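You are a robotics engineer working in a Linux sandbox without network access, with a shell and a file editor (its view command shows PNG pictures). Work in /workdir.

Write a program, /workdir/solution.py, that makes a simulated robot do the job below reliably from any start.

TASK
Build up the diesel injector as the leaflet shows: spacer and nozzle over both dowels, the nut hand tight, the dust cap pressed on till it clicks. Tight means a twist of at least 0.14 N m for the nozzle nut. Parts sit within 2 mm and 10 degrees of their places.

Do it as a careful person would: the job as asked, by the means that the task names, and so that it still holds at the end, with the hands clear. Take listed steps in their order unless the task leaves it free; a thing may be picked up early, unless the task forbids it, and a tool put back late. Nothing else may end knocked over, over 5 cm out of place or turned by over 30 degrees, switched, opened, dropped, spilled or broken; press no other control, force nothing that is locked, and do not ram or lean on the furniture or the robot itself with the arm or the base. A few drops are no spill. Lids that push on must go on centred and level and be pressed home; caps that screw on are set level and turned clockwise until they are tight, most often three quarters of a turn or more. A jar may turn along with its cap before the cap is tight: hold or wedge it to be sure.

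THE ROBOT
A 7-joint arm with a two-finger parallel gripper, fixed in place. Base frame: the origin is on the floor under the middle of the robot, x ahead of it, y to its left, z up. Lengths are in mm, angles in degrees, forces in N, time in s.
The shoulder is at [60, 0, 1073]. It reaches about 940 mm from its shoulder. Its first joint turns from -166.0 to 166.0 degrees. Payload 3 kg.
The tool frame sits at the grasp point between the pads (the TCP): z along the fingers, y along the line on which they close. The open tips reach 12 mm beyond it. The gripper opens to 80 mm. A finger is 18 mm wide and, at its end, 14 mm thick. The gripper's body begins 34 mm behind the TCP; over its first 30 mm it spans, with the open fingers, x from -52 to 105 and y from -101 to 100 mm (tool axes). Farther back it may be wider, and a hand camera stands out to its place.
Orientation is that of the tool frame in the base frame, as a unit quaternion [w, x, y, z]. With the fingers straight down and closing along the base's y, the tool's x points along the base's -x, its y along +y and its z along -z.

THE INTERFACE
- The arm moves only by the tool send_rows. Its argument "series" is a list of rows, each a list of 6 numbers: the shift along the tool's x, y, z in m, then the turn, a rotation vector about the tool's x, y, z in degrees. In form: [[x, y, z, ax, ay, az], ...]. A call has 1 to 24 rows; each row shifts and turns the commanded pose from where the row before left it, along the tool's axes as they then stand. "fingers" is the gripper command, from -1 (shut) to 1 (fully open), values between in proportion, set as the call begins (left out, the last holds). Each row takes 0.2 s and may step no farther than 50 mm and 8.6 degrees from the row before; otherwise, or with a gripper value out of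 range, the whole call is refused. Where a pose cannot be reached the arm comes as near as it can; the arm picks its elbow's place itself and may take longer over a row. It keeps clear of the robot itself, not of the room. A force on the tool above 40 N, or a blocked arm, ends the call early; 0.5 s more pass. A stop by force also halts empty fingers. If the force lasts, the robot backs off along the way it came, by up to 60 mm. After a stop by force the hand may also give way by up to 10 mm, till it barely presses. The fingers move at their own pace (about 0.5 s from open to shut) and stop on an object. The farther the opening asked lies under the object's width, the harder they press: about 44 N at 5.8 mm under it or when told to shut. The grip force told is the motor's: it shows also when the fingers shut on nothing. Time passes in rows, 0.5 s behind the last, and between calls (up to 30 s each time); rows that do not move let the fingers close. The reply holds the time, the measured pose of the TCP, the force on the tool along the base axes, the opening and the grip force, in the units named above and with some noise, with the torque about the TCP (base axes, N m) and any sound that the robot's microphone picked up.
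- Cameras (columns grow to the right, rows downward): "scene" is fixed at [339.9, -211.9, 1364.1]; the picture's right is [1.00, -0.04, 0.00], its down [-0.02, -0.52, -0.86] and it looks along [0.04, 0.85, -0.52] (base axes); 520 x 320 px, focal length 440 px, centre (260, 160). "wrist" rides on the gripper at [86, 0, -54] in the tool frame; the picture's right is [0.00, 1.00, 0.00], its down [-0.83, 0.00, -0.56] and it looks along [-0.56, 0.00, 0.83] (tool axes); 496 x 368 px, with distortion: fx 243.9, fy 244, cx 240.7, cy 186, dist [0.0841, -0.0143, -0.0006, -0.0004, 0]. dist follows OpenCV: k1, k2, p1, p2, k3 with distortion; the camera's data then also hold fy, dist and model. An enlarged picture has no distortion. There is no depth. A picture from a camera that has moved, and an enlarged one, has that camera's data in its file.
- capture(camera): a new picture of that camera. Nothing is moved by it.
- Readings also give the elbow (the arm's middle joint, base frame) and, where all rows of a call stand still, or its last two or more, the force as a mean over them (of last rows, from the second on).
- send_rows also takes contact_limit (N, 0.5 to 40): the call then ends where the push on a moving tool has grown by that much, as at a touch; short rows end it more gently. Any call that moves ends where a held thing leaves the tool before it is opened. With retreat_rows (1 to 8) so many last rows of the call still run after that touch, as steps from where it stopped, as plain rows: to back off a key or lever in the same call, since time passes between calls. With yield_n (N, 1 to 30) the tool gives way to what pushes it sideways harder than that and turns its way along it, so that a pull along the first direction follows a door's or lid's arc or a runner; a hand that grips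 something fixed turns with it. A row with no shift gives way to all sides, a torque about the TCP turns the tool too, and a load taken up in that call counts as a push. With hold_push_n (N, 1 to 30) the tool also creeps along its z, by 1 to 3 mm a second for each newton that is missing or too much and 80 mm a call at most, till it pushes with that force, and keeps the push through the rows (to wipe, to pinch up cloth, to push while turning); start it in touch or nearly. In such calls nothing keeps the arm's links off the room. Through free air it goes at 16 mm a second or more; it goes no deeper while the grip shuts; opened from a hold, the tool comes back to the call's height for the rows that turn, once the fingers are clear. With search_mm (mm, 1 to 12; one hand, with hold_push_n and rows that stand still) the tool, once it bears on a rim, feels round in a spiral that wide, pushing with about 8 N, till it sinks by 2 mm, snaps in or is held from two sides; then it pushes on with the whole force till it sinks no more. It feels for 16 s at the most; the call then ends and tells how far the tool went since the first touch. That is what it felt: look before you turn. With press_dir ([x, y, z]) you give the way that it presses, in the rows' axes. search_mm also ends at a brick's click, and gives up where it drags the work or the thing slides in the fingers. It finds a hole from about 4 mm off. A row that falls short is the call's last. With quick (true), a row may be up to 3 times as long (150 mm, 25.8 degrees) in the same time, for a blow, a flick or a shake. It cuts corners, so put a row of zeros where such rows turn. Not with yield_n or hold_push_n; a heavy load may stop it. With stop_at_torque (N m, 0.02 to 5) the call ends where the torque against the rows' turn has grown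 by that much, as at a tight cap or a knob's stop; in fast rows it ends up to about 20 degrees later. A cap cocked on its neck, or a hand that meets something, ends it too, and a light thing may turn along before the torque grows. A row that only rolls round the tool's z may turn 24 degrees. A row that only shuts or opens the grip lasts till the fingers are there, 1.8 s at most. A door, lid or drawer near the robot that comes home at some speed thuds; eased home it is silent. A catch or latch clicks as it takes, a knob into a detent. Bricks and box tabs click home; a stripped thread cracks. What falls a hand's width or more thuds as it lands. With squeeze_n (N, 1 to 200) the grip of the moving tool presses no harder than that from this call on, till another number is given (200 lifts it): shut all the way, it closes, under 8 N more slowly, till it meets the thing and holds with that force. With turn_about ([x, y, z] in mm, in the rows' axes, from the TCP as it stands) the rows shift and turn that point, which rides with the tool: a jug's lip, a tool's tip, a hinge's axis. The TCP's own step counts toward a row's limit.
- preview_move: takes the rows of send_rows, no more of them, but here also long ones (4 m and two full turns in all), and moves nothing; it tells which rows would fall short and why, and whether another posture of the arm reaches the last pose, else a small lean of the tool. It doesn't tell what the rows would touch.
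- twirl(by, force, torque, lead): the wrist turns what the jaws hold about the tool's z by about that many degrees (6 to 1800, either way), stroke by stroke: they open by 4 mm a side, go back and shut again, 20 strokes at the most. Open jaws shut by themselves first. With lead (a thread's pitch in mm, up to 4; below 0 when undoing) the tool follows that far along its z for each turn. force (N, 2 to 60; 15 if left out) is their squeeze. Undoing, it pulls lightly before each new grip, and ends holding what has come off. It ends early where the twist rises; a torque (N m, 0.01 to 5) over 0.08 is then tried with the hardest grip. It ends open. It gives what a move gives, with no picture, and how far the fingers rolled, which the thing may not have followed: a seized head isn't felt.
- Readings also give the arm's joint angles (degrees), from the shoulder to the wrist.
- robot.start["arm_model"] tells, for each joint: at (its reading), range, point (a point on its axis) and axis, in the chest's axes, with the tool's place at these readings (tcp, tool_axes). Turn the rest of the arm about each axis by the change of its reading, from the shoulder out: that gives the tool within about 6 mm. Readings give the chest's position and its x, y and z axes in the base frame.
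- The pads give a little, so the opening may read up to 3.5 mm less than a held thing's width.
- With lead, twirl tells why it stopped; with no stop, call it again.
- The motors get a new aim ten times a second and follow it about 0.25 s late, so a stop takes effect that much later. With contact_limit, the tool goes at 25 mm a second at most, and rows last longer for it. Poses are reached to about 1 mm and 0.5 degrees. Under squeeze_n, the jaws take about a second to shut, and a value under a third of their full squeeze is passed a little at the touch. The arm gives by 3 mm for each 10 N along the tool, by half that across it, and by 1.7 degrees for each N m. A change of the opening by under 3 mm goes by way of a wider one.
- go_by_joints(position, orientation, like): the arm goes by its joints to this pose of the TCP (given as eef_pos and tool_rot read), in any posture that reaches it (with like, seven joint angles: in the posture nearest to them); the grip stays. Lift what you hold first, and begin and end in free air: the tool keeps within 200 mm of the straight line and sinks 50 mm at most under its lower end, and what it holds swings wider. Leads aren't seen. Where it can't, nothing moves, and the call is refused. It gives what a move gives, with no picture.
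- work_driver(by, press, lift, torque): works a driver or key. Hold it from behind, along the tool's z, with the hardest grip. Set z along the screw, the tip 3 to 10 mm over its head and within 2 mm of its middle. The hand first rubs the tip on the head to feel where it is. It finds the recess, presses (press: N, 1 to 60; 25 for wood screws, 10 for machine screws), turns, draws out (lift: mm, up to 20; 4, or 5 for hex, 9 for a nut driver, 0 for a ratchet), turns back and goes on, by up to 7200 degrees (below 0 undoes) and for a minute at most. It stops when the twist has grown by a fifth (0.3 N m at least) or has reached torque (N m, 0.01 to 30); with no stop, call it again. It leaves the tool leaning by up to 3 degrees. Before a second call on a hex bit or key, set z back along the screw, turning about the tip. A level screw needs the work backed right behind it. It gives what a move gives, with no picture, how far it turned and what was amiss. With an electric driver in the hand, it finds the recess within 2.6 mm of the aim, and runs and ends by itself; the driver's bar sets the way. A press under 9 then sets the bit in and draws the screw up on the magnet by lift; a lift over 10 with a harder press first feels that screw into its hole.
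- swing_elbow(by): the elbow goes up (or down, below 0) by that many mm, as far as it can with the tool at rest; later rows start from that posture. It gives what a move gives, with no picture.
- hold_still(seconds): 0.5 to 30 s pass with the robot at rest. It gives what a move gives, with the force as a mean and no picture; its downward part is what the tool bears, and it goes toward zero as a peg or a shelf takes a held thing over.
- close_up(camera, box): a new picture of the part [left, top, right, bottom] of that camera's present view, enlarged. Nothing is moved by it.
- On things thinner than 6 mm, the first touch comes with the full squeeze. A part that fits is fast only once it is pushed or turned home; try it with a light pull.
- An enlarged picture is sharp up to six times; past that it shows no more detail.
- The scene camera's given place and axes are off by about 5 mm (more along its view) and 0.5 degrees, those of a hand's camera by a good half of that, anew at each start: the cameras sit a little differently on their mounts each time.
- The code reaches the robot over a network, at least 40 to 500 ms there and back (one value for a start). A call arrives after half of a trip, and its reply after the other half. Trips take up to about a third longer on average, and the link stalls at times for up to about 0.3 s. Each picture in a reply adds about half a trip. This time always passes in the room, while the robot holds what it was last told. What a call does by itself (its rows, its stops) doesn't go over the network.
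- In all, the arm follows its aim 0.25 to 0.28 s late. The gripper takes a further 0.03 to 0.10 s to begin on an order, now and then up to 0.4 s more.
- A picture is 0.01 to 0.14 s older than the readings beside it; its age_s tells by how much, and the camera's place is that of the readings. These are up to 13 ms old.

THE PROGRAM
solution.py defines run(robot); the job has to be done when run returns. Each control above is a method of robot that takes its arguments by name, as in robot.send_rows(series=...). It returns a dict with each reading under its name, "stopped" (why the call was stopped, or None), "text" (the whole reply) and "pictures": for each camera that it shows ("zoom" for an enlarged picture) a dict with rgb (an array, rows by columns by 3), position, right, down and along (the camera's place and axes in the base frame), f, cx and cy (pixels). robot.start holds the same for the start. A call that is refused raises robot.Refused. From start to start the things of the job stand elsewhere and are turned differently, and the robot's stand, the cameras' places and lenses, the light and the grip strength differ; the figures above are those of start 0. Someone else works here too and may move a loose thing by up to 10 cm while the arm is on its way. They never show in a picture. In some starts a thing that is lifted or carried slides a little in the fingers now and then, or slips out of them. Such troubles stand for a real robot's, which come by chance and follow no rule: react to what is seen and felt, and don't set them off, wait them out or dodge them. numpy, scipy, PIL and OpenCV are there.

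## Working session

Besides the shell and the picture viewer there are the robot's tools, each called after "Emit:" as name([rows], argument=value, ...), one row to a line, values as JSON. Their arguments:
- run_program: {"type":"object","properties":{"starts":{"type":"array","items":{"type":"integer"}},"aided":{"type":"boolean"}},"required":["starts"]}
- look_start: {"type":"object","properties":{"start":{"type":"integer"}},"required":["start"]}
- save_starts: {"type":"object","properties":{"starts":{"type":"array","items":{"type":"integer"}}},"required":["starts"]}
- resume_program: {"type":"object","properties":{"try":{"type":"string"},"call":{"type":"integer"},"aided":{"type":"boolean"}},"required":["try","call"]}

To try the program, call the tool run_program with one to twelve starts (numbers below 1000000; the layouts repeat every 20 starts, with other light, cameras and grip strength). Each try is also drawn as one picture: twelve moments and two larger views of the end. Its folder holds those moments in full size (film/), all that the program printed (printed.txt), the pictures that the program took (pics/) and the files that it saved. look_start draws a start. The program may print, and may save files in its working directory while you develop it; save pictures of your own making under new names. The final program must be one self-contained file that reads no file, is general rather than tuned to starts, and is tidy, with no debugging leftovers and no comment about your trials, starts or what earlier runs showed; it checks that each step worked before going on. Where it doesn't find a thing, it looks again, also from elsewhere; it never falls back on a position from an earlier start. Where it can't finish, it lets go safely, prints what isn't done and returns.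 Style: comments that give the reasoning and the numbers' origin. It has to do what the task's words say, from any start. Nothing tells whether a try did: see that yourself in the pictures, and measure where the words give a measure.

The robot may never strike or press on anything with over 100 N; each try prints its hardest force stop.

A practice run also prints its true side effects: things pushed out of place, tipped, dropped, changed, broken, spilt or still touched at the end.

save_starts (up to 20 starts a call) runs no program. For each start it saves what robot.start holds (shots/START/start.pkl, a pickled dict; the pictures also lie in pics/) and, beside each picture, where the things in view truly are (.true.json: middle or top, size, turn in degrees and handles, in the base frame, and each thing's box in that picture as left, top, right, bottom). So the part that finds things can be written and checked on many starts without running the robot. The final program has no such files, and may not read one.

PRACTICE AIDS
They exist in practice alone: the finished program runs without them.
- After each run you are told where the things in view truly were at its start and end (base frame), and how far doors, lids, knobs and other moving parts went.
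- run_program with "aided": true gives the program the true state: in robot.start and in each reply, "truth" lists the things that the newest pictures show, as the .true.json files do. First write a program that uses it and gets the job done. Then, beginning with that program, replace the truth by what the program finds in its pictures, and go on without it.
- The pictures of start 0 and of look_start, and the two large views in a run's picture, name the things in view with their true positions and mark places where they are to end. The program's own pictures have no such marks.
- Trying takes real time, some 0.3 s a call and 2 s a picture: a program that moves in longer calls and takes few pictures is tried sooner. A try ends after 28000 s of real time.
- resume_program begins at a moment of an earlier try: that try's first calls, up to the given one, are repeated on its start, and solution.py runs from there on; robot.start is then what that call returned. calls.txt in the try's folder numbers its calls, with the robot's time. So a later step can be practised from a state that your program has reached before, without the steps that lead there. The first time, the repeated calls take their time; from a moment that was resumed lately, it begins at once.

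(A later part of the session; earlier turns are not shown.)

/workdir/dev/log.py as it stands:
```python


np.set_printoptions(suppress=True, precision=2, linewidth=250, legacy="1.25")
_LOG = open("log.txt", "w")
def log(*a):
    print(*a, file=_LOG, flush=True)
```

View /workdir/runs/017_start0/film.png

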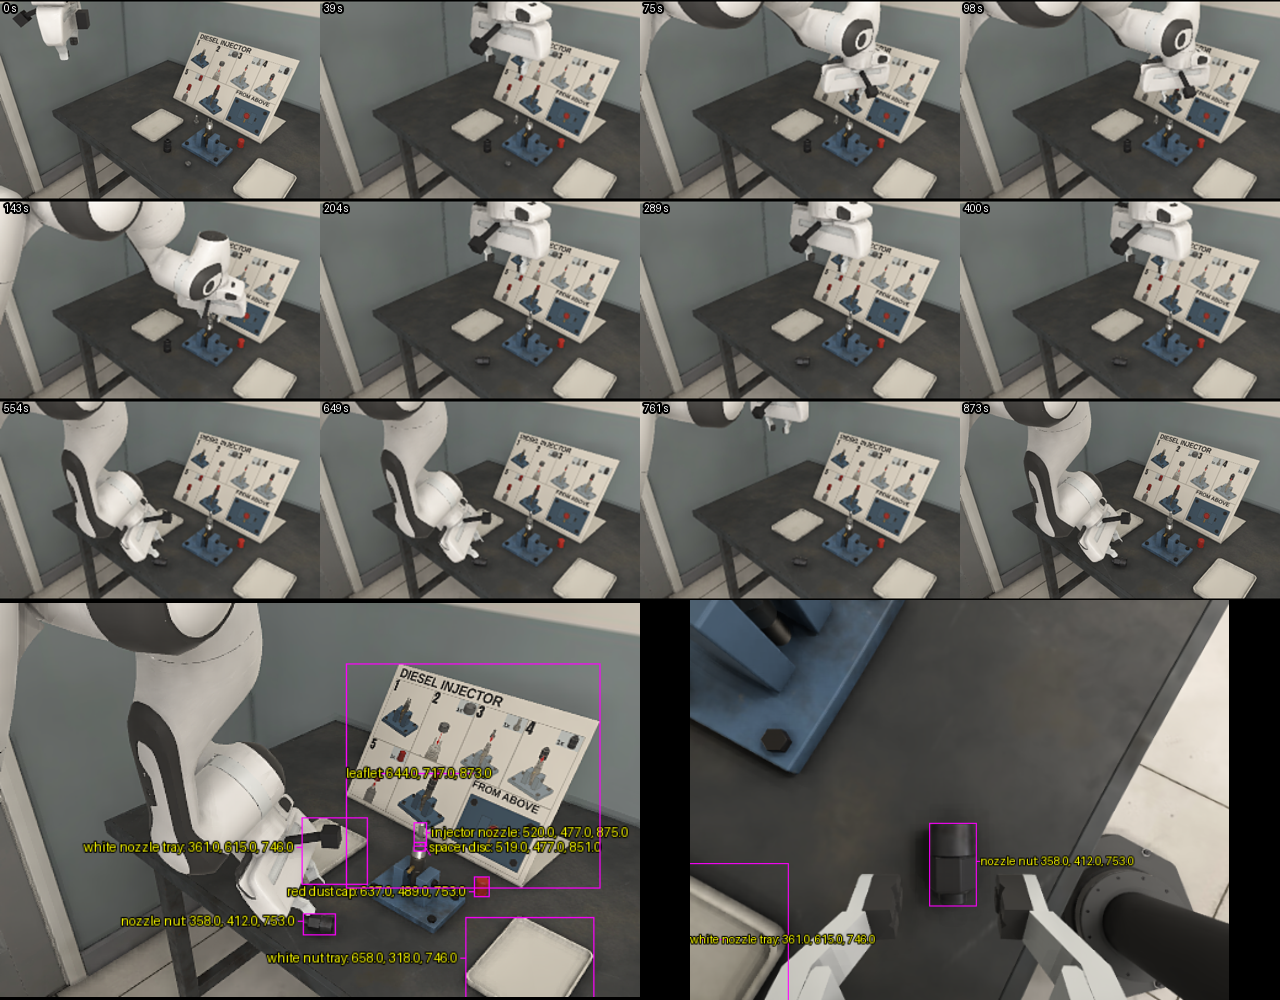

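```bash
cd /workdir && ls && ls src dev && cat build.sh && cat src/10_geometry.py src/20_shapes.py
```

```text
__pycache__
build.sh
dev
pics
runs
shots
solution.py
src
start0
dev:
ba0.py
exp1.py
exp2.py
exp3.py
exp4.py
exp5.py
exp6.py
exph.py
lib0.py
log.py
m.png
m2.png
meas.py
meas2.py
mont.py
sheet.py
sheet_scene0.png
sheet_scene1.png
sheet_wrist0.png
sheet_wrist1.png
t1.py
t2.py
t3.py
t4.py
t5.py
t6.py
t7.py
util.py

src:
10_geometry.py
20_shapes.py
30_vision.py
40_arm.py
50_fixture.py
60_bench.py
70_job.py
#!/bin/bash
# dev build: with log lines (written to log.txt); "final": log lines stripped
cd /workdir
if [ "$1" = final ]; then cat src/[1-8]*.py | grep -vE '^\s*(if .*: )?log\(' > solution.py
else cat src/[1-8]*.py dev/log.py $@ > solution.py; fi
python3 -m py_compile solution.py && wc -l solution.py
from collections import namedtuple

import cv2
import numpy as np
from scipy.ndimage import map_coordinates
from scipy.spatial import KDTree
from scipy.spatial.transform import Rotation

UP = np.array([0.0, 0.0, 1.0])


# ---------------------------------------------------------------- geometry
# Lengths are in mm and angles in degrees. A pose is a 4 x 4 matrix.

def pose(position=(0, 0, 0), turn=(0, 0, 0)):
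    """The pose with this position and this rotation vector."""
    result = np.eye(4)
    result[:3, :3] = Rotation.from_rotvec(np.radians(turn)).as_matrix()
    result[:3, 3] = position
    return result


def upright(position, yaw=0.0):
    return pose(position, (0, 0, yaw))


def hand_down(position, heading, lean=0.0):
    """The tool pose with the fingers down and the camera's side toward heading.

    It leans about the line on which the fingers close; above 0 the camera's side rises.
    """
    return upright(position, heading) @ pose(turn=(180, 0, 0)) @ pose(turn=(0, lean, 0))


def moved(frame, shift=(0, 0, 0), turn=(0, 0, 0)):
    """The frame shifted, and turned about its own origin, along the base axes."""
    result = pose(frame[:3, 3] + shift, turn)
    result[:3, :3] = result[:3, :3] @ frame[:3, :3]
    return result


def apply(frame, points):
    return np.asarray(points, float) @ frame[:3, :3].T + frame[:3, 3]


def inverse(frame):
    return np.linalg.inv(frame)


def turn_of(matrix):
    return np.degrees(Rotation.from_matrix(matrix[:3, :3]).as_rotvec())


def angle_between(a, b):
    return length(turn_of(inverse(a) @ b))


def bearing(vector):
    return np.degrees(np.arctan2(vector[1], vector[0]))


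def yaw_of(frame):
    return bearing(frame[:3, 0])


def tilt_of(frame):
    return np.degrees(np.arccos(np.clip(frame[2, 2], -1, 1)))


def toward(heading):
    return np.array([np.cos(np.radians(heading)), np.sin(np.radians(heading)), 0.0])


def wrap(angle, period=360.0):
    return (angle + period / 2) % period - period / 2


def length(vector):
    return np.linalg.norm(vector, axis=-1)


def unit(vector):
    return vector / np.maximum(length(vector), 1e-9)[..., None]


# ---------------------------------------------------------------- the parts

class Shape:
    """The edges that a turned part shows. Its z is its axis, its x the line of its holes.

    solids: (x of the axis, [(radius, z), ...]) for each body of revolution
    rings: (x of the middle, radius, z) for each sharp circular edge
    hexagon: (radius over the corners, lower z, upper z); its flats face along x
    period: the turn about z after which it looks the same
    """

    def __init__(self, solids, rings, hexagon=None, period=None):
        self.solids = [(x, np.array(profile, float)) for x, profile in solids]
        self.hexagon = hexagon
        self.period = period
        self.radius = max(abs(x) + profile[:, 0].max() for x, profile in self.solids)
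        self.height = max(profile[-1, 1] for _, profile in self.solids)
        self.sharp = [self._ring(*ring) for ring in rings]
        if hexagon:
            radius, low, high = hexagon
            corners = [radius * toward(30 + 60 * k) for k in range(7)]
            for a, b in zip(corners, corners[1:]):
                self.sharp += [self._line(a + low * UP, a + high * UP),
                               self._line(a + low * UP, b + low * UP),
                               self._line(a + high * UP, b + high * UP)]
        self.points = np.vstack([self._ring(x, radius, z)[0][::4]
                                 for x, profile in self.solids for radius, z in profile])

    @staticmethod
    def _ring(x, radius, z):
        # A small hole gets half as many points as a rim: it alone tells the turn.
        count = 64 if radius > 3 else 32
        angle = (np.arange(count) + 0.5) * 2 * np.pi / count
        return (np.c_[x + radius * np.cos(angle), radius * np.sin(angle), np.full(count, z)],
                np.c_[-np.sin(angle), np.cos(angle), np.zeros(count)])

    @staticmethod
    def _line(a, b):
        count = max(3, int(length(b - a)))
        share = (np.arange(count)[:, None] + 0.5) / count
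        return a + share * (b - a), np.tile(unit(b - a), (count, 1))

    def _outlines(self, eye):
        """The lines along which the cylinders and cones curve away from the eye."""
        for x, profile in self.solids:
            axis = np.array([x, 0.0, 0.0])
            distance, heading = length((eye - axis)[:2]), bearing(eye - axis)
            for (r0, z0), (r1, z1) in zip(profile, profile[1:]):
                if z1 - z0 < 1.5:
                    continue
                cosine = (r0 + (r1 - r0) * (eye[2] - z0) / (z1 - z0)) / max(distance, 1e-6)
                if abs(cosine) < 1:
                    for side in (-1, 1):
                        out = toward(heading + side * np.degrees(np.arccos(cosine)))
                        yield self._line(axis + r0 * out + z0 * UP, axis + r1 * out + z1 * UP)

    def hides(self, points, eye):
        """Which points have the part between themselves and the eye."""
        way = points[:, None] + unit(eye - points)[:, None] * np.geomspace(0.3, 60, 30)[:, None]
        x, y, z = way[..., 0], way[..., 1], way[..., 2]
        inside = np.zeros(x.shape, bool)
        for middle, profile in self.solids:
            radius = np.interp(z, profile[:, 1], profile[:, 0], left=0, right=0)
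            inside |= np.hypot(x - middle, y) < radius - 0.05
        if self.hexagon:
            radius, low, high = self.hexagon
            across = np.abs(way @ np.array([toward(a) for a in (0, 60, 120)]).T).max(-1)
            inside |= (across < radius * np.sqrt(3) / 2 - 0.05) & (z > low) & (z < high)
        return inside.any(1)

    def edges(self, eye):
        """Points on the edges that the eye sees, and their directions, in the part's frame."""
        points, directions = map(np.vstack, zip(*self.sharp, *self._outlines(eye)))
        seen = ~self.hides(points, eye)
        return points[seen], directions[seen]


# All sizes were measured in enlarged pictures of the hand camera, to about 0.1 mm.
PITCH_RADIUS = 6.12     # from the axis to each dowel and each dowel hole
DOWEL_HEIGHT = 17.3


def dowel_holes(z):
    return [(side * PITCH_RADIUS, 1.62, z) for side in (-1, 1)]


# The injector body has its origin in the middle of its top face, the others in their foot.
BODY = Shape(
    solids=[(0, [(10.4, -11), (10.4, -1.15), (9.3, 0)])]
    + [(side * PITCH_RADIUS, [(1.25, 0), (1.25, 15.6), (0.1, DOWEL_HEIGHT)]) for side in (-1, 1)],
    rings=[(0, 10.4, -1.15), (0, 9.3, 0), (0, 1.97, 0)], period=180)
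SPACER = Shape(
    solids=[(0, [(9, 0), (9, 9.5), (8.5, 10)])],
    rings=[(0, 9, 0.4), (0, 9, 9.5), (0, 8.5, 10)] + dowel_holes(10), period=180)
NOZZLE = Shape(
    solids=[(0, [(9, 0), (9, 10.5), (8.5, 11), (4.3, 11.01), (4.3, 34.1), (1.5, 37), (0.8, 37.6)])],
    rings=[(0, 9, 0.4), (0, 9, 10.5), (0, 8.5, 11), (0, 4.3, 34.1)] + dowel_holes(11), period=180)
NUT = Shape(
    solids=[(0, [(13.4, 0), (13.4, 17.3), (11.8, 18.5), (11.8, 37.3), (11.2, 38), (8, 38.01),
                 (8, 44), (7, 45)])],
    rings=[(0, 13.4, 0.5), (0, 13.4, 17.3), (0, 12, 37.3), (0, 8, 44), (0, 7, 45), (0, 4.77, 45)],
    hexagon=(13.8, 18.7, 36.7), period=60)
CAP = Shape(
    solids=[(0, [(11.4, 0), (11.4, 1.8), (10.4, 2.2), (10.2, 24.8), (9.05, 26.4)])],
    rings=[(0, 11.4, 0), (0, 11.4, 1.8), (0, 10.4, 2.2), (0, 10.2, 24.8), (0, 9.05, 26.4)])


# grip: the TCP's height over the foot. The fingertips reach 12 further, so they just clear what
#     spacer and nozzle stand on, and the nut is held on its flats, above its wider skirt.
# entry, seat: the foot's height over the body's face where the part meets the injector (the
#     dowels' or the nozzle's tip), and where it comes to rest
# slope: by how much its top end droops when it lies on its side
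# handle: where along its axis it is taken then
Part = namedtuple("Part", "name shape grip entry seat slope handle")
SPACER_PART, NOZZLE_PART, NUT_PART, CAP_PART = PARTS = (
    Part("spacer", SPACER, 13.5, DOWEL_HEIGHT, 0.0, 0, 5),
    Part("nozzle", NOZZLE, 13.5, DOWEL_HEIGHT, 10.0, 11, 28),
    Part("nut", NUT, 35.0, 47.6, -5.9, 3, 30),
    Part("dust cap", CAP, 21.0, 47.6, 27.5, 3, 18))
```

```bash
cd /workdir && cat src/30_vision.py src/40_arm.py
```

```text
# ---------------------------------------------------------------- pictures

def stated_frame(picture):
    """The camera's pose as the robot states it: x to the right, y down, z along the view."""
    frame = pose(picture["position"])
    axes = np.array([picture["right"], picture["down"], picture["along"]], float).T
    frame[:3, :3] = Rotation.from_matrix(axes).as_matrix()
    return frame


class View:
    """A picture without distortion, and the camera's pose corrected by its mounting error."""

    def __init__(self, picture, mount_error=np.eye(4)):
        self.rgb = np.asarray(picture["rgb"])
        self.stated = stated_frame(picture)
        self.frame = self.stated @ mount_error
        self.f = float(picture["f"])
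        # Array indices count from the middle of the first pixel.
        self.centre = np.array([picture["cx"], picture["cy"]], float) - 0.5
        self.size = np.array(self.rgb.shape[1::-1])
        # The root evens out edges on the black nut and on bright steel.
        self.smooth = cv2.GaussianBlur(np.sqrt(self.rgb.astype(np.float32)), (0, 0), 1.0)
        gx, gy = (cv2.Sobel(self.smooth, -1, d, 1 - d, scale=1 / 8) for d in (1, 0))
        self.slope = np.sqrt((gx * gx + gy * gy).sum(2))
        self.faint = max(0.06, 3 * float(np.median(self.slope)))    # weaker slopes are grain
        # Edge directions with their angle doubled, so that light-to-dark equals dark-to-light.
        doubled = np.dstack([(gx * gx - gy * gy).sum(2), (2 * gx * gy).sum(2)])
        self.field = doubled / (self.slope ** 2 + self.faint ** 2)[..., None]

    @property
    def eye(self):
        return self.frame[:3, 3]

    def pixels(self, in_camera):
        return self.centre + self.f * in_camera[..., :2] / np.maximum(in_camera[..., 2:], 1e-3)

    def project(self, points):
        return self.pixels(apply(inverse(self.frame), points))

    def shows(self, pixels, margin=0):
        return ((pixels >= margin) & (pixels <= self.size - 1 - margin)).all(-1)

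    def on_plane(self, pixels, height):
        """Where the rays of the pixels come down to this height."""
        flat = (pixels - self.centre) / self.f
        rays = flat @ self.frame[:3, :2].T + self.frame[:3, 2]
        return self.eye + rays * (height - self.eye[2]) / rays[..., 2:]

    def outline(self, shape, place):
        """The shape's visible edge points: in its frame, in the picture, and their normals."""
        points, directions = shape.edges(apply(inverse(place), self.eye))
        pixels = self.project(apply(place, points))
        along = unit(self.project(apply(place, points + 0.01 * directions)) - pixels)
        return points, pixels, along[:, ::-1] * [1, -1]

    def support(self, shape, place):
        """How well the picture bears out the shape at this place: 0 not at all, 1 at best."""
        _, pixels, normals = self.outline(shape, place)
        shown = self.shows(pixels)
        if shown.sum() < 0.4 * len(shown):
            return 0.0
        found = np.stack([map_coordinates(self.field[..., k], pixels[shown].T[::-1], order=1)
                          for k in (0, 1)], 1)
        return float((found * doubled_angle(normals[shown])).sum(1).mean())

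    def search(self, shape, guesses, reach, slack):
        """Slides each guess by up to reach over the picture; returns (match, pose), best first.

        The part keeps its height. Edges may be off by about slack.
        """
        distance = length(guesses[0][:3, 3] - self.eye)
        per_mm = self.f / distance
        step = max(1, int(per_mm * slack / 1.5))
        field = cv2.GaussianBlur(self.field, (0, 0), max(0.6, per_mm * slack / 2))[::step, ::step]
        span = int(np.ceil(reach * per_mm / step))
        results = []
        for guess in guesses:
            _, pixels, normals = self.outline(shape, guess)
            cells = np.round(pixels / step).astype(int)
            low, high = cells.min(0), cells.max(0) + 1
            if (high - low > 3 * self.size / step).any():
                continue
            template = np.zeros((*(high - low)[::-1], 2), np.float32)
            np.add.at(template, tuple((cells - low).T[::-1]), doubled_angle(normals) / len(cells))
            offset = np.float32([[1, 0, span - low[0]], [0, 1, span - low[1]]])
            window = cv2.warpAffine(field, offset, tuple(map(int, high - low + 2 * span)))
            _, match, _, best = cv2.minMaxLoc(cv2.matchTemplate(window, template, cv2.TM_CCORR))
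            middle = apply(guess, shape.height / 2 * UP)
            pixel = self.project(middle) + (np.array(best) - span) * step
            results.append((match, moved(guess, self.on_plane(pixel, middle[2]) - middle)))
        return sorted(results, key=lambda result: -result[0])

    def edge_pairs(self, shape, place, reach):
        """Pairs the shape's edge points with the picture's edges up to reach pixels away."""
        points, pixels, normals = self.outline(shape, place)
        shown = self.shows(pixels, reach + 2)
        points, pixels, normals = points[shown], pixels[shown], normals[shown]
        steps = np.arange(-reach - 1, reach + 1.01, 0.25)
        path = pixels[:, None] + normals[:, None] * steps[:, None]
        colours = np.stack([map_coordinates(self.smooth[..., k], [path[..., 1], path[..., 0]],
                                            order=1) for k in range(3)], -1)
        slope, steps = length(colours[:, 8:] - colours[:, :-8]) / 2, steps[4:-4]
        peak = np.zeros(slope.shape, bool)
        peak[:, 1:-1] = (slope[:, 1:-1] >= slope[:, :-2]) & (slope[:, 1:-1] > slope[:, 2:])
        # Among clear edges the nearest counts, not the strongest: chamfers make close pairs.
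        clear = peak * slope ** 2 / (slope ** 2 + (2 * self.faint) ** 2)
        best = (clear * np.exp(-(steps / reach) ** 2)).argmax(1)
        weight = clear[np.arange(len(best)), best]
        return points, pixels + normals * steps[best][:, None], normals, weight


def disc(radius):
    return cv2.getStructuringElement(cv2.MORPH_ELLIPSE, (2 * int(radius) + 1,) * 2)


def blobs(mask, least=40):
    """The outline and the filled mask of each patch of more than so many pixels."""
    for contour in cv2.findContours(mask, cv2.RETR_EXTERNAL, cv2.CHAIN_APPROX_NONE)[0]:
        if cv2.contourArea(contour) > least:
            yield contour[:, 0], cv2.drawContours(np.zeros_like(mask), [contour], 0, 1, -1)


def doubled_angle(normals):
    x, y = normals.T
    return np.c_[x * x - y * y, 2 * x * y]


def fit(shape, views, guess, spread, axes=np.eye(3)):
    """The pose near guess that lays the shape's edges on those of the pictures.

    spread: how far it may be off: three shifts along the axes and three turns about them.
    """
    spread = np.maximum(spread, 1e-3)

    def unpack(x):
        return moved(guess, axes @ x[:3], axes @ x[3:])

    def misses(x, pairs):
        place = unpack(x)
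        return np.concatenate([((view.project(apply(place, points)) - found) * normals).sum(1)
                               for view, (points, found, normals, _) in zip(views, pairs)])

    x = np.zeros(6)
    for reach in 7, 5, 4, 3, 2.5, 2, 2:
        pairs = [view.edge_pairs(shape, unpack(x), reach) for view in views]
        clarity = np.concatenate([pair[3] for pair in pairs])
        start = misses(x, pairs)
        slopes = np.stack([(misses(x + nudge, pairs) - start) / 1e-3
                           for nudge in 1e-3 * np.eye(6)], 1)
        change = np.zeros(6)
        for _ in range(6):
            # Neighbouring points err together, so each counts as if it were 2 pixels off.
            weight = clarity / (1 + ((start + slopes @ change) / (reach / 3)) ** 2) / 2 ** 2
            change = -np.linalg.solve(slopes.T * weight @ slopes + np.diag(spread ** -2),
                                      slopes.T * weight @ start + x / spread ** 2)
        x += change
    return unpack(x)


def turns_of(shape, place, step):
    """The place with the part turned about its axis in every way that looks different."""
    return [place @ pose(turn=(0, 0, yaw)) for yaw in np.arange(0, shape.period or step, step)]


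def depths_of(place, view, depth):
    """The place moved up to depth along its ray, in steps that change its size by 4 %."""
    ray = place[:3, 3] - view.eye
    count = int(depth / (0.04 * length(ray)))
    return [moved(place, 0.04 * k * ray) for k in range(-count, count + 1)]


def locate(shape, view, guesses, reach, spread, axes=np.eye(3), slack=0.35, tries=3):
    """The best fit that grows out of the guesses, as (support, pose)."""
    places = [fit(shape, [view], place, spread, axes)
              for _, place in view.search(shape, guesses, reach, slack)[:tries]]
    return max(((view.support(shape, place), place) for place in places),
               key=lambda result: result[0], default=(0.0, guesses[0]))


def locate_turn(shape, view, place, spread, axes=np.eye(3)):
    """Once the rims have fixed the place, dowels, holes or flats get a search of their own."""
    return locate(shape, view, turns_of(shape, place, 5), 1, spread, axes, tries=2)


# ---------------------------------------------------------------- the arm

ROWS_PER_CALL = 24
REST = [0.0] * 6
FULL_OPENING = 80.0


class Stuck(Exception):
    """The job cannot go on."""


def wrist_turn(tool):
    """How far the camera's side is turned from facing the robot.

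    The last joint allows about -119 to 209, so the wrap lies in the middle of the gap.
    """
    heading = bearing(tool[:3, 1]) + 90       # the closing line stays level when the hand leans
    return wrap(heading - bearing(tool[:3, 3]) - 180 - 45) + 45


def rows_between(start, target, count):
    """The rows that lead from start to target in count equal steps, on a straight line."""
    shift, turn = (target - start)[:3, 3] / count, turn_of(inverse(start) @ target) / count
    return [np.r_[(start @ pose(turn=k * turn))[:3, :3].T @ shift / 1000, turn].tolist()
            for k in range(count)]


def way_round(start, target):
    """The poses that lead to target with the hand turning as the last joint allows."""
    turn = (wrist_turn(target) - wrist_turn(start)
            + wrap(bearing(target[:3, 3]) - bearing(start[:3, 3])))
    if abs(turn) < 120:
        return [target]
    return [hand_down((start + target)[:3, 3] / 2, bearing(start[:3, 1]) + 90 + turn / 2), target]


class Arm:
    """Moves the tool to poses in the base frame and takes the pictures."""

    def __init__(self, robot):
        self.robot = robot
        self.state = robot.start
        self.aim = self.pose          # rows count from the commanded pose, which isn't reported
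        self.lens = robot.start["pictures"]["wrist"]
        self.mount = inverse(self.pose) @ stated_frame(self.lens)
        self.mount_error = np.eye(4)
        self.shoulder = np.add(robot.start["chest position"], robot.start["arm_model"]["point"][0])
        self.heard = ""
        self.moving = False
        self.shut = False

    @property
    def pose(self):
        w, x, y, z = self.state["tool_rot"]
        result = pose(self.state["eef_pos"])
        result[:3, :3] = Rotation.from_quat([x, y, z, w]).as_matrix()
        return result

    @property
    def opening(self):
        return self.state["grip_width"]

    @property
    def holding(self):
        return self.shut and self.opening > 3      # the thinnest part is the nozzle's 8.6 stem

    @property
    def force(self):
        return np.array(self.state["contact_force"], float)

    def call(self, control, **arguments):
        """Runs a control; returns whether it ran to its end."""
        self.state = getattr(self.robot, control)(**arguments)
        self.heard += str(self.state.get("heard") or "")
        self.moving = True
        if self.state["stopped"] or self.state.get("heard"): log("  >", control, self.state["time_s"], self.state["stopped"], self.state.get("heard"), self.state["contact_force"], self.opening)
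        return not self.state["stopped"]

    def move(self, target, step=40.0, **options):
        """Goes in a straight line, at most step a row; returns whether it got there unhindered."""
        start = self.aim
        shift = target[:3, 3] - start[:3, 3]
        turn = turn_of(inverse(start) @ target)
        count = max(1, int(np.ceil(max(length(shift) / step, length(turn) / 8))))
        rows = rows_between(start, target, count)
        for first in range(0, count, ROWS_PER_CALL):
            if not self.call("send_rows", series=rows[first:first + ROWS_PER_CALL], **options):
                # A stop leaves the commanded pose on the line, as far along as the tool got.
                share = np.clip((self.pose - start)[:3, 3] @ shift / max(shift @ shift, 1e-9), 0, 1)
                self.aim = moved(start, share * shift) @ pose(turn=share * turn)
                if length((self.aim - self.pose)[:3, 3]) > 3 or length(turn) > 2:
                    self.aim = self.pose
                return False
        self.aim = target
        if length((self.pose - target)[:3, 3]) > 4:
            self.aim = self.pose
            return False
        return True

    def shift(self, by, **options):
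        return self.move(moved(self.aim, by), **options)

    def swing(self, target):
        return all(map(self.move, way_round(self.aim, target)))

    def reaches(self, way):
        rows = [rows_between(a, b, 1)[0] for a, b in zip([self.aim] + way, way)]
        try:
            return "fall short" not in self.robot.preview_move(series=rows)["text"]
        except self.robot.Refused:
            return False

    def strain(self, tool):
        """A penalty for poses near the end of the arm's reach or of the last joint's range."""
        # The wrist lies 207 behind the TCP; the arm is stretched with it 790 from the shoulder.
        stretch = length(apply(tool, -207 * UP) - self.shoulder)
        turn = abs(wrist_turn(tool) - 45)
        return max(0, stretch - 750) / 2 + turn / 100 + max(0, turn - 135)

    def rest(self):
        self.call("send_rows", series=[REST])
        self.moving = False

    def settle(self, target, within, tries=12):
        """Corrects the aim until the tool is truly within that distance of target, sideways.

        Each joint sticks and then slips by about 0.1 degrees, 1 mm at the tool, so a small
        correction may do nothing or too much. Half corrections are repeated till one lands.
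        """
        self.move(target)
        for _ in range(tries):
            miss = (target - self.pose)[:3, 3]
            if length(miss[:2]) <= within:
                break
            self.shift(0.5 * miss * [1, 1, 0.5])
        # The offset that has built up is what it takes to be at target: keep it from here on.
        self.aim = target

    def set_fingers(self, opening):
        self.call("send_rows", series=[REST], fingers=2 * opening / FULL_OPENING - 1)
        self.shut = opening == 0

    def enlarge(self, *box):
        """A picture of this part of the hand camera's view, in shares of its width and height."""
        if self.moving:     # a picture is older than its readings, and the arm creeps after a move
            self.rest()
        box = np.round(np.multiply(box, self.lens["rgb"].shape[1::-1] * 2)).astype(int).tolist()
        picture = self.robot.close_up(camera="wrist", box=box)["pictures"]["zoom"]
        return View(picture, self.mount_error)

    def look(self, point, width):
        """An enlarged picture of the hand camera that is about width across at point."""
        x, y, z = apply(inverse(self.pose @ self.mount @ self.mount_error), point)
        f, radial = self.lens["f"], 1 + self.lens["dist"][0] * (x * x + y * y) / z ** 2
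        size = np.array(self.lens["rgb"].shape[1::-1])
        middle = (np.array([self.lens["cx"], self.lens["cy"]]) + f * radial * np.array([x, y]) / z)
        half = np.clip(f * width / z / size[0], 1 / 6, 1) / 2
        middle = np.clip(middle / size, half, 1 - half)
        return self.enlarge(*(middle - half), *(middle + half))
```

```bash
cd /workdir && cat src/50_fixture.py src/60_bench.py
```

```text
# ---------------------------------------------------------------- the fixture

BENCH_GUESS = 740.0     # the usual bench height; the true one follows from the fixture
FACE_HEIGHT = 106.0     # the injector body's top face above the bench
PLATE = np.array([140.0, 100.0, 12.0])      # the fixture's plate; it is long along the dowels
REACH = 1000.0


def blue_fixture(view):
    """Roughly where the middle of the fixture's blue plate is, or None."""
    rgb = cv2.GaussianBlur(view.rgb.astype(np.float32), (0, 0), 1)
    blue = (rgb[..., 2] - rgb[..., 0]) / (rgb[..., 2] + rgb[..., 0] + 10)
    # Most of the room is grey, so the median is the camera's colour cast. The paint is 0.2 above.
    mask = cv2.morphologyEx(np.uint8(blue - np.median(blue) > 0.12), cv2.MORPH_CLOSE, disc(2))
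    grey, found = rgb.mean(2), []
    for contour, blob in blobs(mask):
        outline = view.on_plane(contour, BENCH_GUESS + PLATE[2])
        middle, sides, _ = cv2.minAreaRect(np.float32(outline[:, :2]))
        miss = length(np.log(np.maximum(sorted(sides)[::-1], 1) / PLATE[:2]))
        if miss < 0.6 and length(middle) < REACH:
            around = cv2.dilate(blob, disc(5)) > cv2.dilate(blob, disc(2))
            # Its likenesses on the leaflet lie on paper over twice as bright as the blue.
            if np.percentile(grey[around], 75) < 1.6 * np.median(grey[blob > 0]):
                found.append((miss, middle))
    return np.r_[min(found)[1], BENCH_GUESS + FACE_HEIGHT] if found else None


def mount_error_from(views, places):
    """The camera's shift on its mount that makes the places seen agree, and their one point."""
    seen = [apply(inverse(view.frame), place[:3, 3]) for view, place in zip(views, places)]
    rows = [np.c_[np.eye(3), -view.stated[:3, :3]] for view in views]
    sides = [apply(view.stated, point) for view, point in zip(views, seen)]
    # The last three equations lean weakly toward no error at all.
    x = np.linalg.lstsq(np.vstack(rows + [np.c_[np.zeros((3, 3)), 0.05 * np.eye(3)]]),
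                        np.concatenate(sides + [np.zeros(3)]), rcond=None)[0]
    return pose(x[3:]), x[:3]


def measure_body(arm, spot):
    """The pose of the injector body on the fixture near spot, or None.

    The hand camera is some mm off its stated place, and the dowels allow about 1 mm. Seen with
    the hand turned and leaning in several ways, the body tells both its own place and that error.
    It is seen where a held part will be, so what error is left is the same for both.
    """
    facing = bearing(spot) + 180
    arm.swing(hand_down([*spot[:2], max(arm.aim[2, 3], spot[2] + 200)], facing))
    arm.move(hand_down(spot + 140 * UP, facing))
    spot = blue_fixture(arm.look(spot - FACE_HEIGHT * UP, 380))
    if spot is None:
        return None
    arm.move(hand_down(spot + 60 * UP, facing))
    view = arm.look(spot, 80)
    guesses = [turned for place in depths_of(upright(spot), view, 25)
               for turned in turns_of(BODY, place, 20)]
    _, body = locate(BODY, view, guesses, 18, (4, 4, 4, 0, 0, 5))
    support, body = locate_turn(BODY, view, body, (4, 4, 4, 0, 0, 3))
    if support < 0.55:      # the body gives over 0.7, anything else under 0.5
        return None
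    views, places = [], []
    for turn, lean in (0, 0), (0, 25), (0, -20), (-70, 0), (50, 0), (140, 0):
        arm.swing(hand_down(body[:3, 3], facing + turn, lean) @ pose(-28 * UP))
        view = arm.look(body[:3, 3] + 5 * UP, 56)
        support, place = locate(BODY, view, depths_of(body, view, 10), 14, (4, 4, 4, 0, 0, 2))
        if support > 0.55:
            views.append(view)
            places.append(place)
    if len(views) < 5:
        return None
    arm.mount_error, middle = mount_error_from(views, places)
    yaw = yaw_of(body) + np.median([wrap(yaw_of(place) - yaw_of(body)) for place in places])
    log("LS", middle, round(yaw, 1), arm.mount_error[:3, 3], len(views), max(length(apply(v.stated @ arm.mount_error @ inverse(v.frame), p[:3, 3]) - middle) for v, p in zip(views, places)))
    return upright(middle, yaw)


def find_body(arm):
    """The pose of the injector body. The hand camera helps out if the scene camera misses it."""
    def views():
        yield View(arm.robot.start["pictures"]["scene"])
        yield View(arm.robot.capture(camera="scene")["pictures"]["scene"])
        ahead = bearing(arm.aim[:3, 3])
        for heading in ahead, (ahead + 45) / 2, 45, 0, -45:
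            arm.swing(hand_down(500 * toward(heading) + (BENCH_GUESS + 380) * UP, heading + 180))
            yield arm.enlarge(0, 0, 1, 1)

    for view in views():
        spot = blue_fixture(view)
        body = None if spot is None else measure_body(arm, spot)
        if body is not None:
            return body
        arm.shift(max(0, BENCH_GUESS + 380 - arm.aim[2, 3]) * UP)
    raise Stuck("the injector body was not found")


# ---------------------------------------------------------------- the bench

TRAY = np.array([170.0, 120.0, 12.0])
TRAY_FLOOR = 4.0
LEAFLET = np.array([420.0, 297.0])      # an A3 sheet on a stand
LEAFLET_LEAN = 25.0                     # from upright, away from its front edge
PLAN_CELL = 2.0
PLAN_HALF = np.array([330.0, 560.0])    # how far from the injector the bench is searched


def grid(*spans, step=5.0):
    """Points that fill a box, a rectangle or a line, given as (low, high) along x, y and z."""
    axes = [np.linspace(low, high, int(np.ceil((high - low) / step)) + 1) for low, high in spans]
    return np.stack(np.meshgrid(*axes, indexing="ij"), -1).reshape(-1, 3)


def outside(size, points):
    """How far the points are outside a rectangle of this size around the origin."""
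    return (np.abs(points[..., :2]) - size[:2] / 2).max(-1)


def tray_pattern(points):
    distance = outside(TRAY, points)
    return -np.sign(distance) * (-12 < distance) * (distance < 8)


def leaflet_pattern(points):
    distance = np.maximum(-points[..., 0], np.abs(points[..., 1]) - LEAFLET[0] / 2)
    return -np.sign(distance) * (np.abs(distance) < 8) * (points[..., 0] < 25)


def hand_boxes(opening):
    """The hand as boxes that run back without end: (least x, most x, half width, front z)."""
    return np.array([
        (-10, 10, opening / 2 + 15, 12), (-11, 11, opening / 2 + 27, -12),      # fingers
        (-20, 20, 103, -34), (-30, 30, 103, -70), (-54, 0, 14, -47),            # body
        (0, 100, 14, -52), (0, 113, 14, -70), (0, 45, 9, -22),      # camera and its line of sight
        (-46, 46, 95, -115), (-140, 140, 130, -180)])                           # wrist


class Bench:
    """What stands on the bench around the injector.

    Its frame has the origin on the bench under the injector, x away from the robot and y along
    the fixture's plate.
    """

    def __init__(self, body):
        self.body = body
        away = bearing(body[:3, 3])
        self.frame = upright(body[:3, 3] - FACE_HEIGHT * UP,
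                             away + wrap(yaw_of(body) + 90 - away, 180))
        self.height = self.frame[2, 3]
        self.trays = []
        self.leaflet = np.zeros((0, 3))     # points on its sheet
        self.loose = {}                     # where each loose part was last seen
        # The plate, the two jaws with their screw, and the body with all that goes on it.
        x, y, z = PLATE[1] / 2, PLATE[0] / 2, PLATE[2]
        self.fixture = [apply(self.frame, points) for points in (
            grid((-x, x), (-y, y), (z, z)), grid((-21, 21), (-40, 40), (z, 66)),
            grid((-13, 13), (-13, 13), (66, FACE_HEIGHT + 54)))]

    def white_things(self, view, height, pattern, reach, yaws):
        """The poses at which a pattern of white (1) and dark (-1) lies at this height."""
        def cells(half):
            spans = [(-side, side) for side in PLAN_CELL * np.ceil(half / PLAN_CELL)]
            return grid(*spans, (height, height), step=PLAN_CELL).reshape(
                *np.int32(2 * np.ceil(half / PLAN_CELL) + 1), 3)

        grey = view.smooth.mean(2)
        dark, white = np.percentile(grey, (40, 92))     # most of the picture is dark bench
        level = np.float32(np.clip(6 * (grey - dark) / (white - dark) - 2.5, -1, 1))
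        points = apply(self.frame, cells(PLAN_HALF))
        plan = cv2.remap(level, np.float32(view.project(points)), None, cv2.INTER_LINEAR)
        around = cells(np.array([reach, reach]))
        kernels = [np.float32(pattern(apply(upright(0, -yaw), around))) for yaw in yaws]
        scores = np.array([cv2.filter2D(plan, -1, kernel / np.abs(kernel).sum(),
                                        borderType=cv2.BORDER_CONSTANT) for kernel in kernels])
        best = scores.max(0)
        peaks = np.argwhere((best > 0.55) & (best == cv2.dilate(best, np.ones((51, 51)))))
        return [upright(points[i, j] - height * UP, yaw_of(self.frame) + yaws[scores[:, i, j].argmax()])
                for i, j in sorted(peaks, key=lambda peak: -best[tuple(peak)])]

    def map(self, view):
        """Finds the trays and the leaflet in a picture of the whole bench."""
        self.trays = self.white_things(view, TRAY[2], tray_pattern, 116, np.arange(0, 180, 3))
        for edge in self.white_things(view, 0, leaflet_pattern, 220, np.arange(-30, 31, 1.5))[:1]:
            half = LEAFLET[0] / 2
            self.leaflet = apply(edge @ pose(turn=(0, LEAFLET_LEAN, 0)),
                                 grid((0, 0), (-half, half), (0, LEAFLET[1]), step=8))

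    def floor(self, point):
        """The height of what a part at this point stands on."""
        if outside(PLATE[1::-1], apply(inverse(self.frame), point)) < 0:
            return self.height + PLATE[2]
        in_tray = any(outside(TRAY, apply(inverse(tray), point)) < 0 for tray in self.trays)
        return self.height + TRAY_FLOOR * in_tray

    def obstacles(self, but=None):
        """Points on everything that stands on the bench, but for one part."""
        x, y, z = TRAY[0] / 2, TRAY[1] / 2, TRAY[2]
        rim = grid((-x, x), (-y, y), (z, z), step=3)
        rim = rim[outside(TRAY, rim) > -4]
        return np.vstack([*self.fixture, self.leaflet, *(apply(tray, rim) for tray in self.trays),
                          *(apply(place, part.shape.points)
                            for part, place in self.loose.items() if part is not but)])

    def clearances(self, tools, opening, but=None):
        """How far the hand is from hitting something at each of these poses."""
        low, high, half, front = hand_boxes(opening).T
        corners = np.c_[np.r_[low, high], np.zeros(2 * len(low)), np.r_[front, front]]
        over_bench = np.tile(front, 2) < 0      # the fingertips are meant to come near the bench
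        points, result = self.obstacles(but), []
        for tool in tools:
            x, y, z = apply(inverse(tool), points[length(points - tool[:3, 3]) < 330]).T[..., None]
            gaps = np.max([low - x, x - high, np.abs(y) - half, z - front], 0)
            height = apply(tool, corners[over_bench])[:, 2].min() - self.height
            result.append(min(gaps.min(initial=np.inf), height + 4))
        return np.array(result)

    def spots(self, view):
        """Where something small with edges all round lies, as (promise, point)."""
        def covered(points):
            mask = np.zeros(view.size[::-1], np.uint8)
            pixels = np.int32(np.clip(view.project(points), -1e4, 1e4))
            return cv2.dilate(cv2.fillConvexPoly(mask, cv2.convexHull(pixels), 1), disc(4)) > 0

        field = view.field * np.minimum(view.slope / (3 * view.faint), 1)[..., None] ** 2
        if len(self.leaflet):
            field[covered(self.leaflet)] = 0        # it has pictures of the parts
        sigma = 9 * view.f / length(view.on_plane(view.size / 2, self.height) - view.eye)
        # Along a straight edge the directions add up; round a part they cancel.
        promise = (cv2.GaussianBlur(length(field), (0, 0), sigma)
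                   - length(cv2.GaussianBlur(field, (0, 0), sigma)))
        fixture = np.any([covered(points) for points in self.fixture], 0)
        corners = [apply(tray, grid(*((-side / 2, side / 2) for side in TRAY[:2]), (12, 12), step=200))
                   for tray in self.trays]
        for i, j in np.argwhere((promise > 0.15) & (promise == cv2.dilate(promise, disc(sigma)))):
            point = view.on_plane(np.array([j, i]), self.height + 12)
            if outside(2 * PLAN_HALF, apply(inverse(self.frame), point)) < 0:
                clutter = fixture[i, j] or any(length(c - point).min() < 22 for c in corners)
                yield promise[i, j] * (0.3 if clutter else 1), point
```

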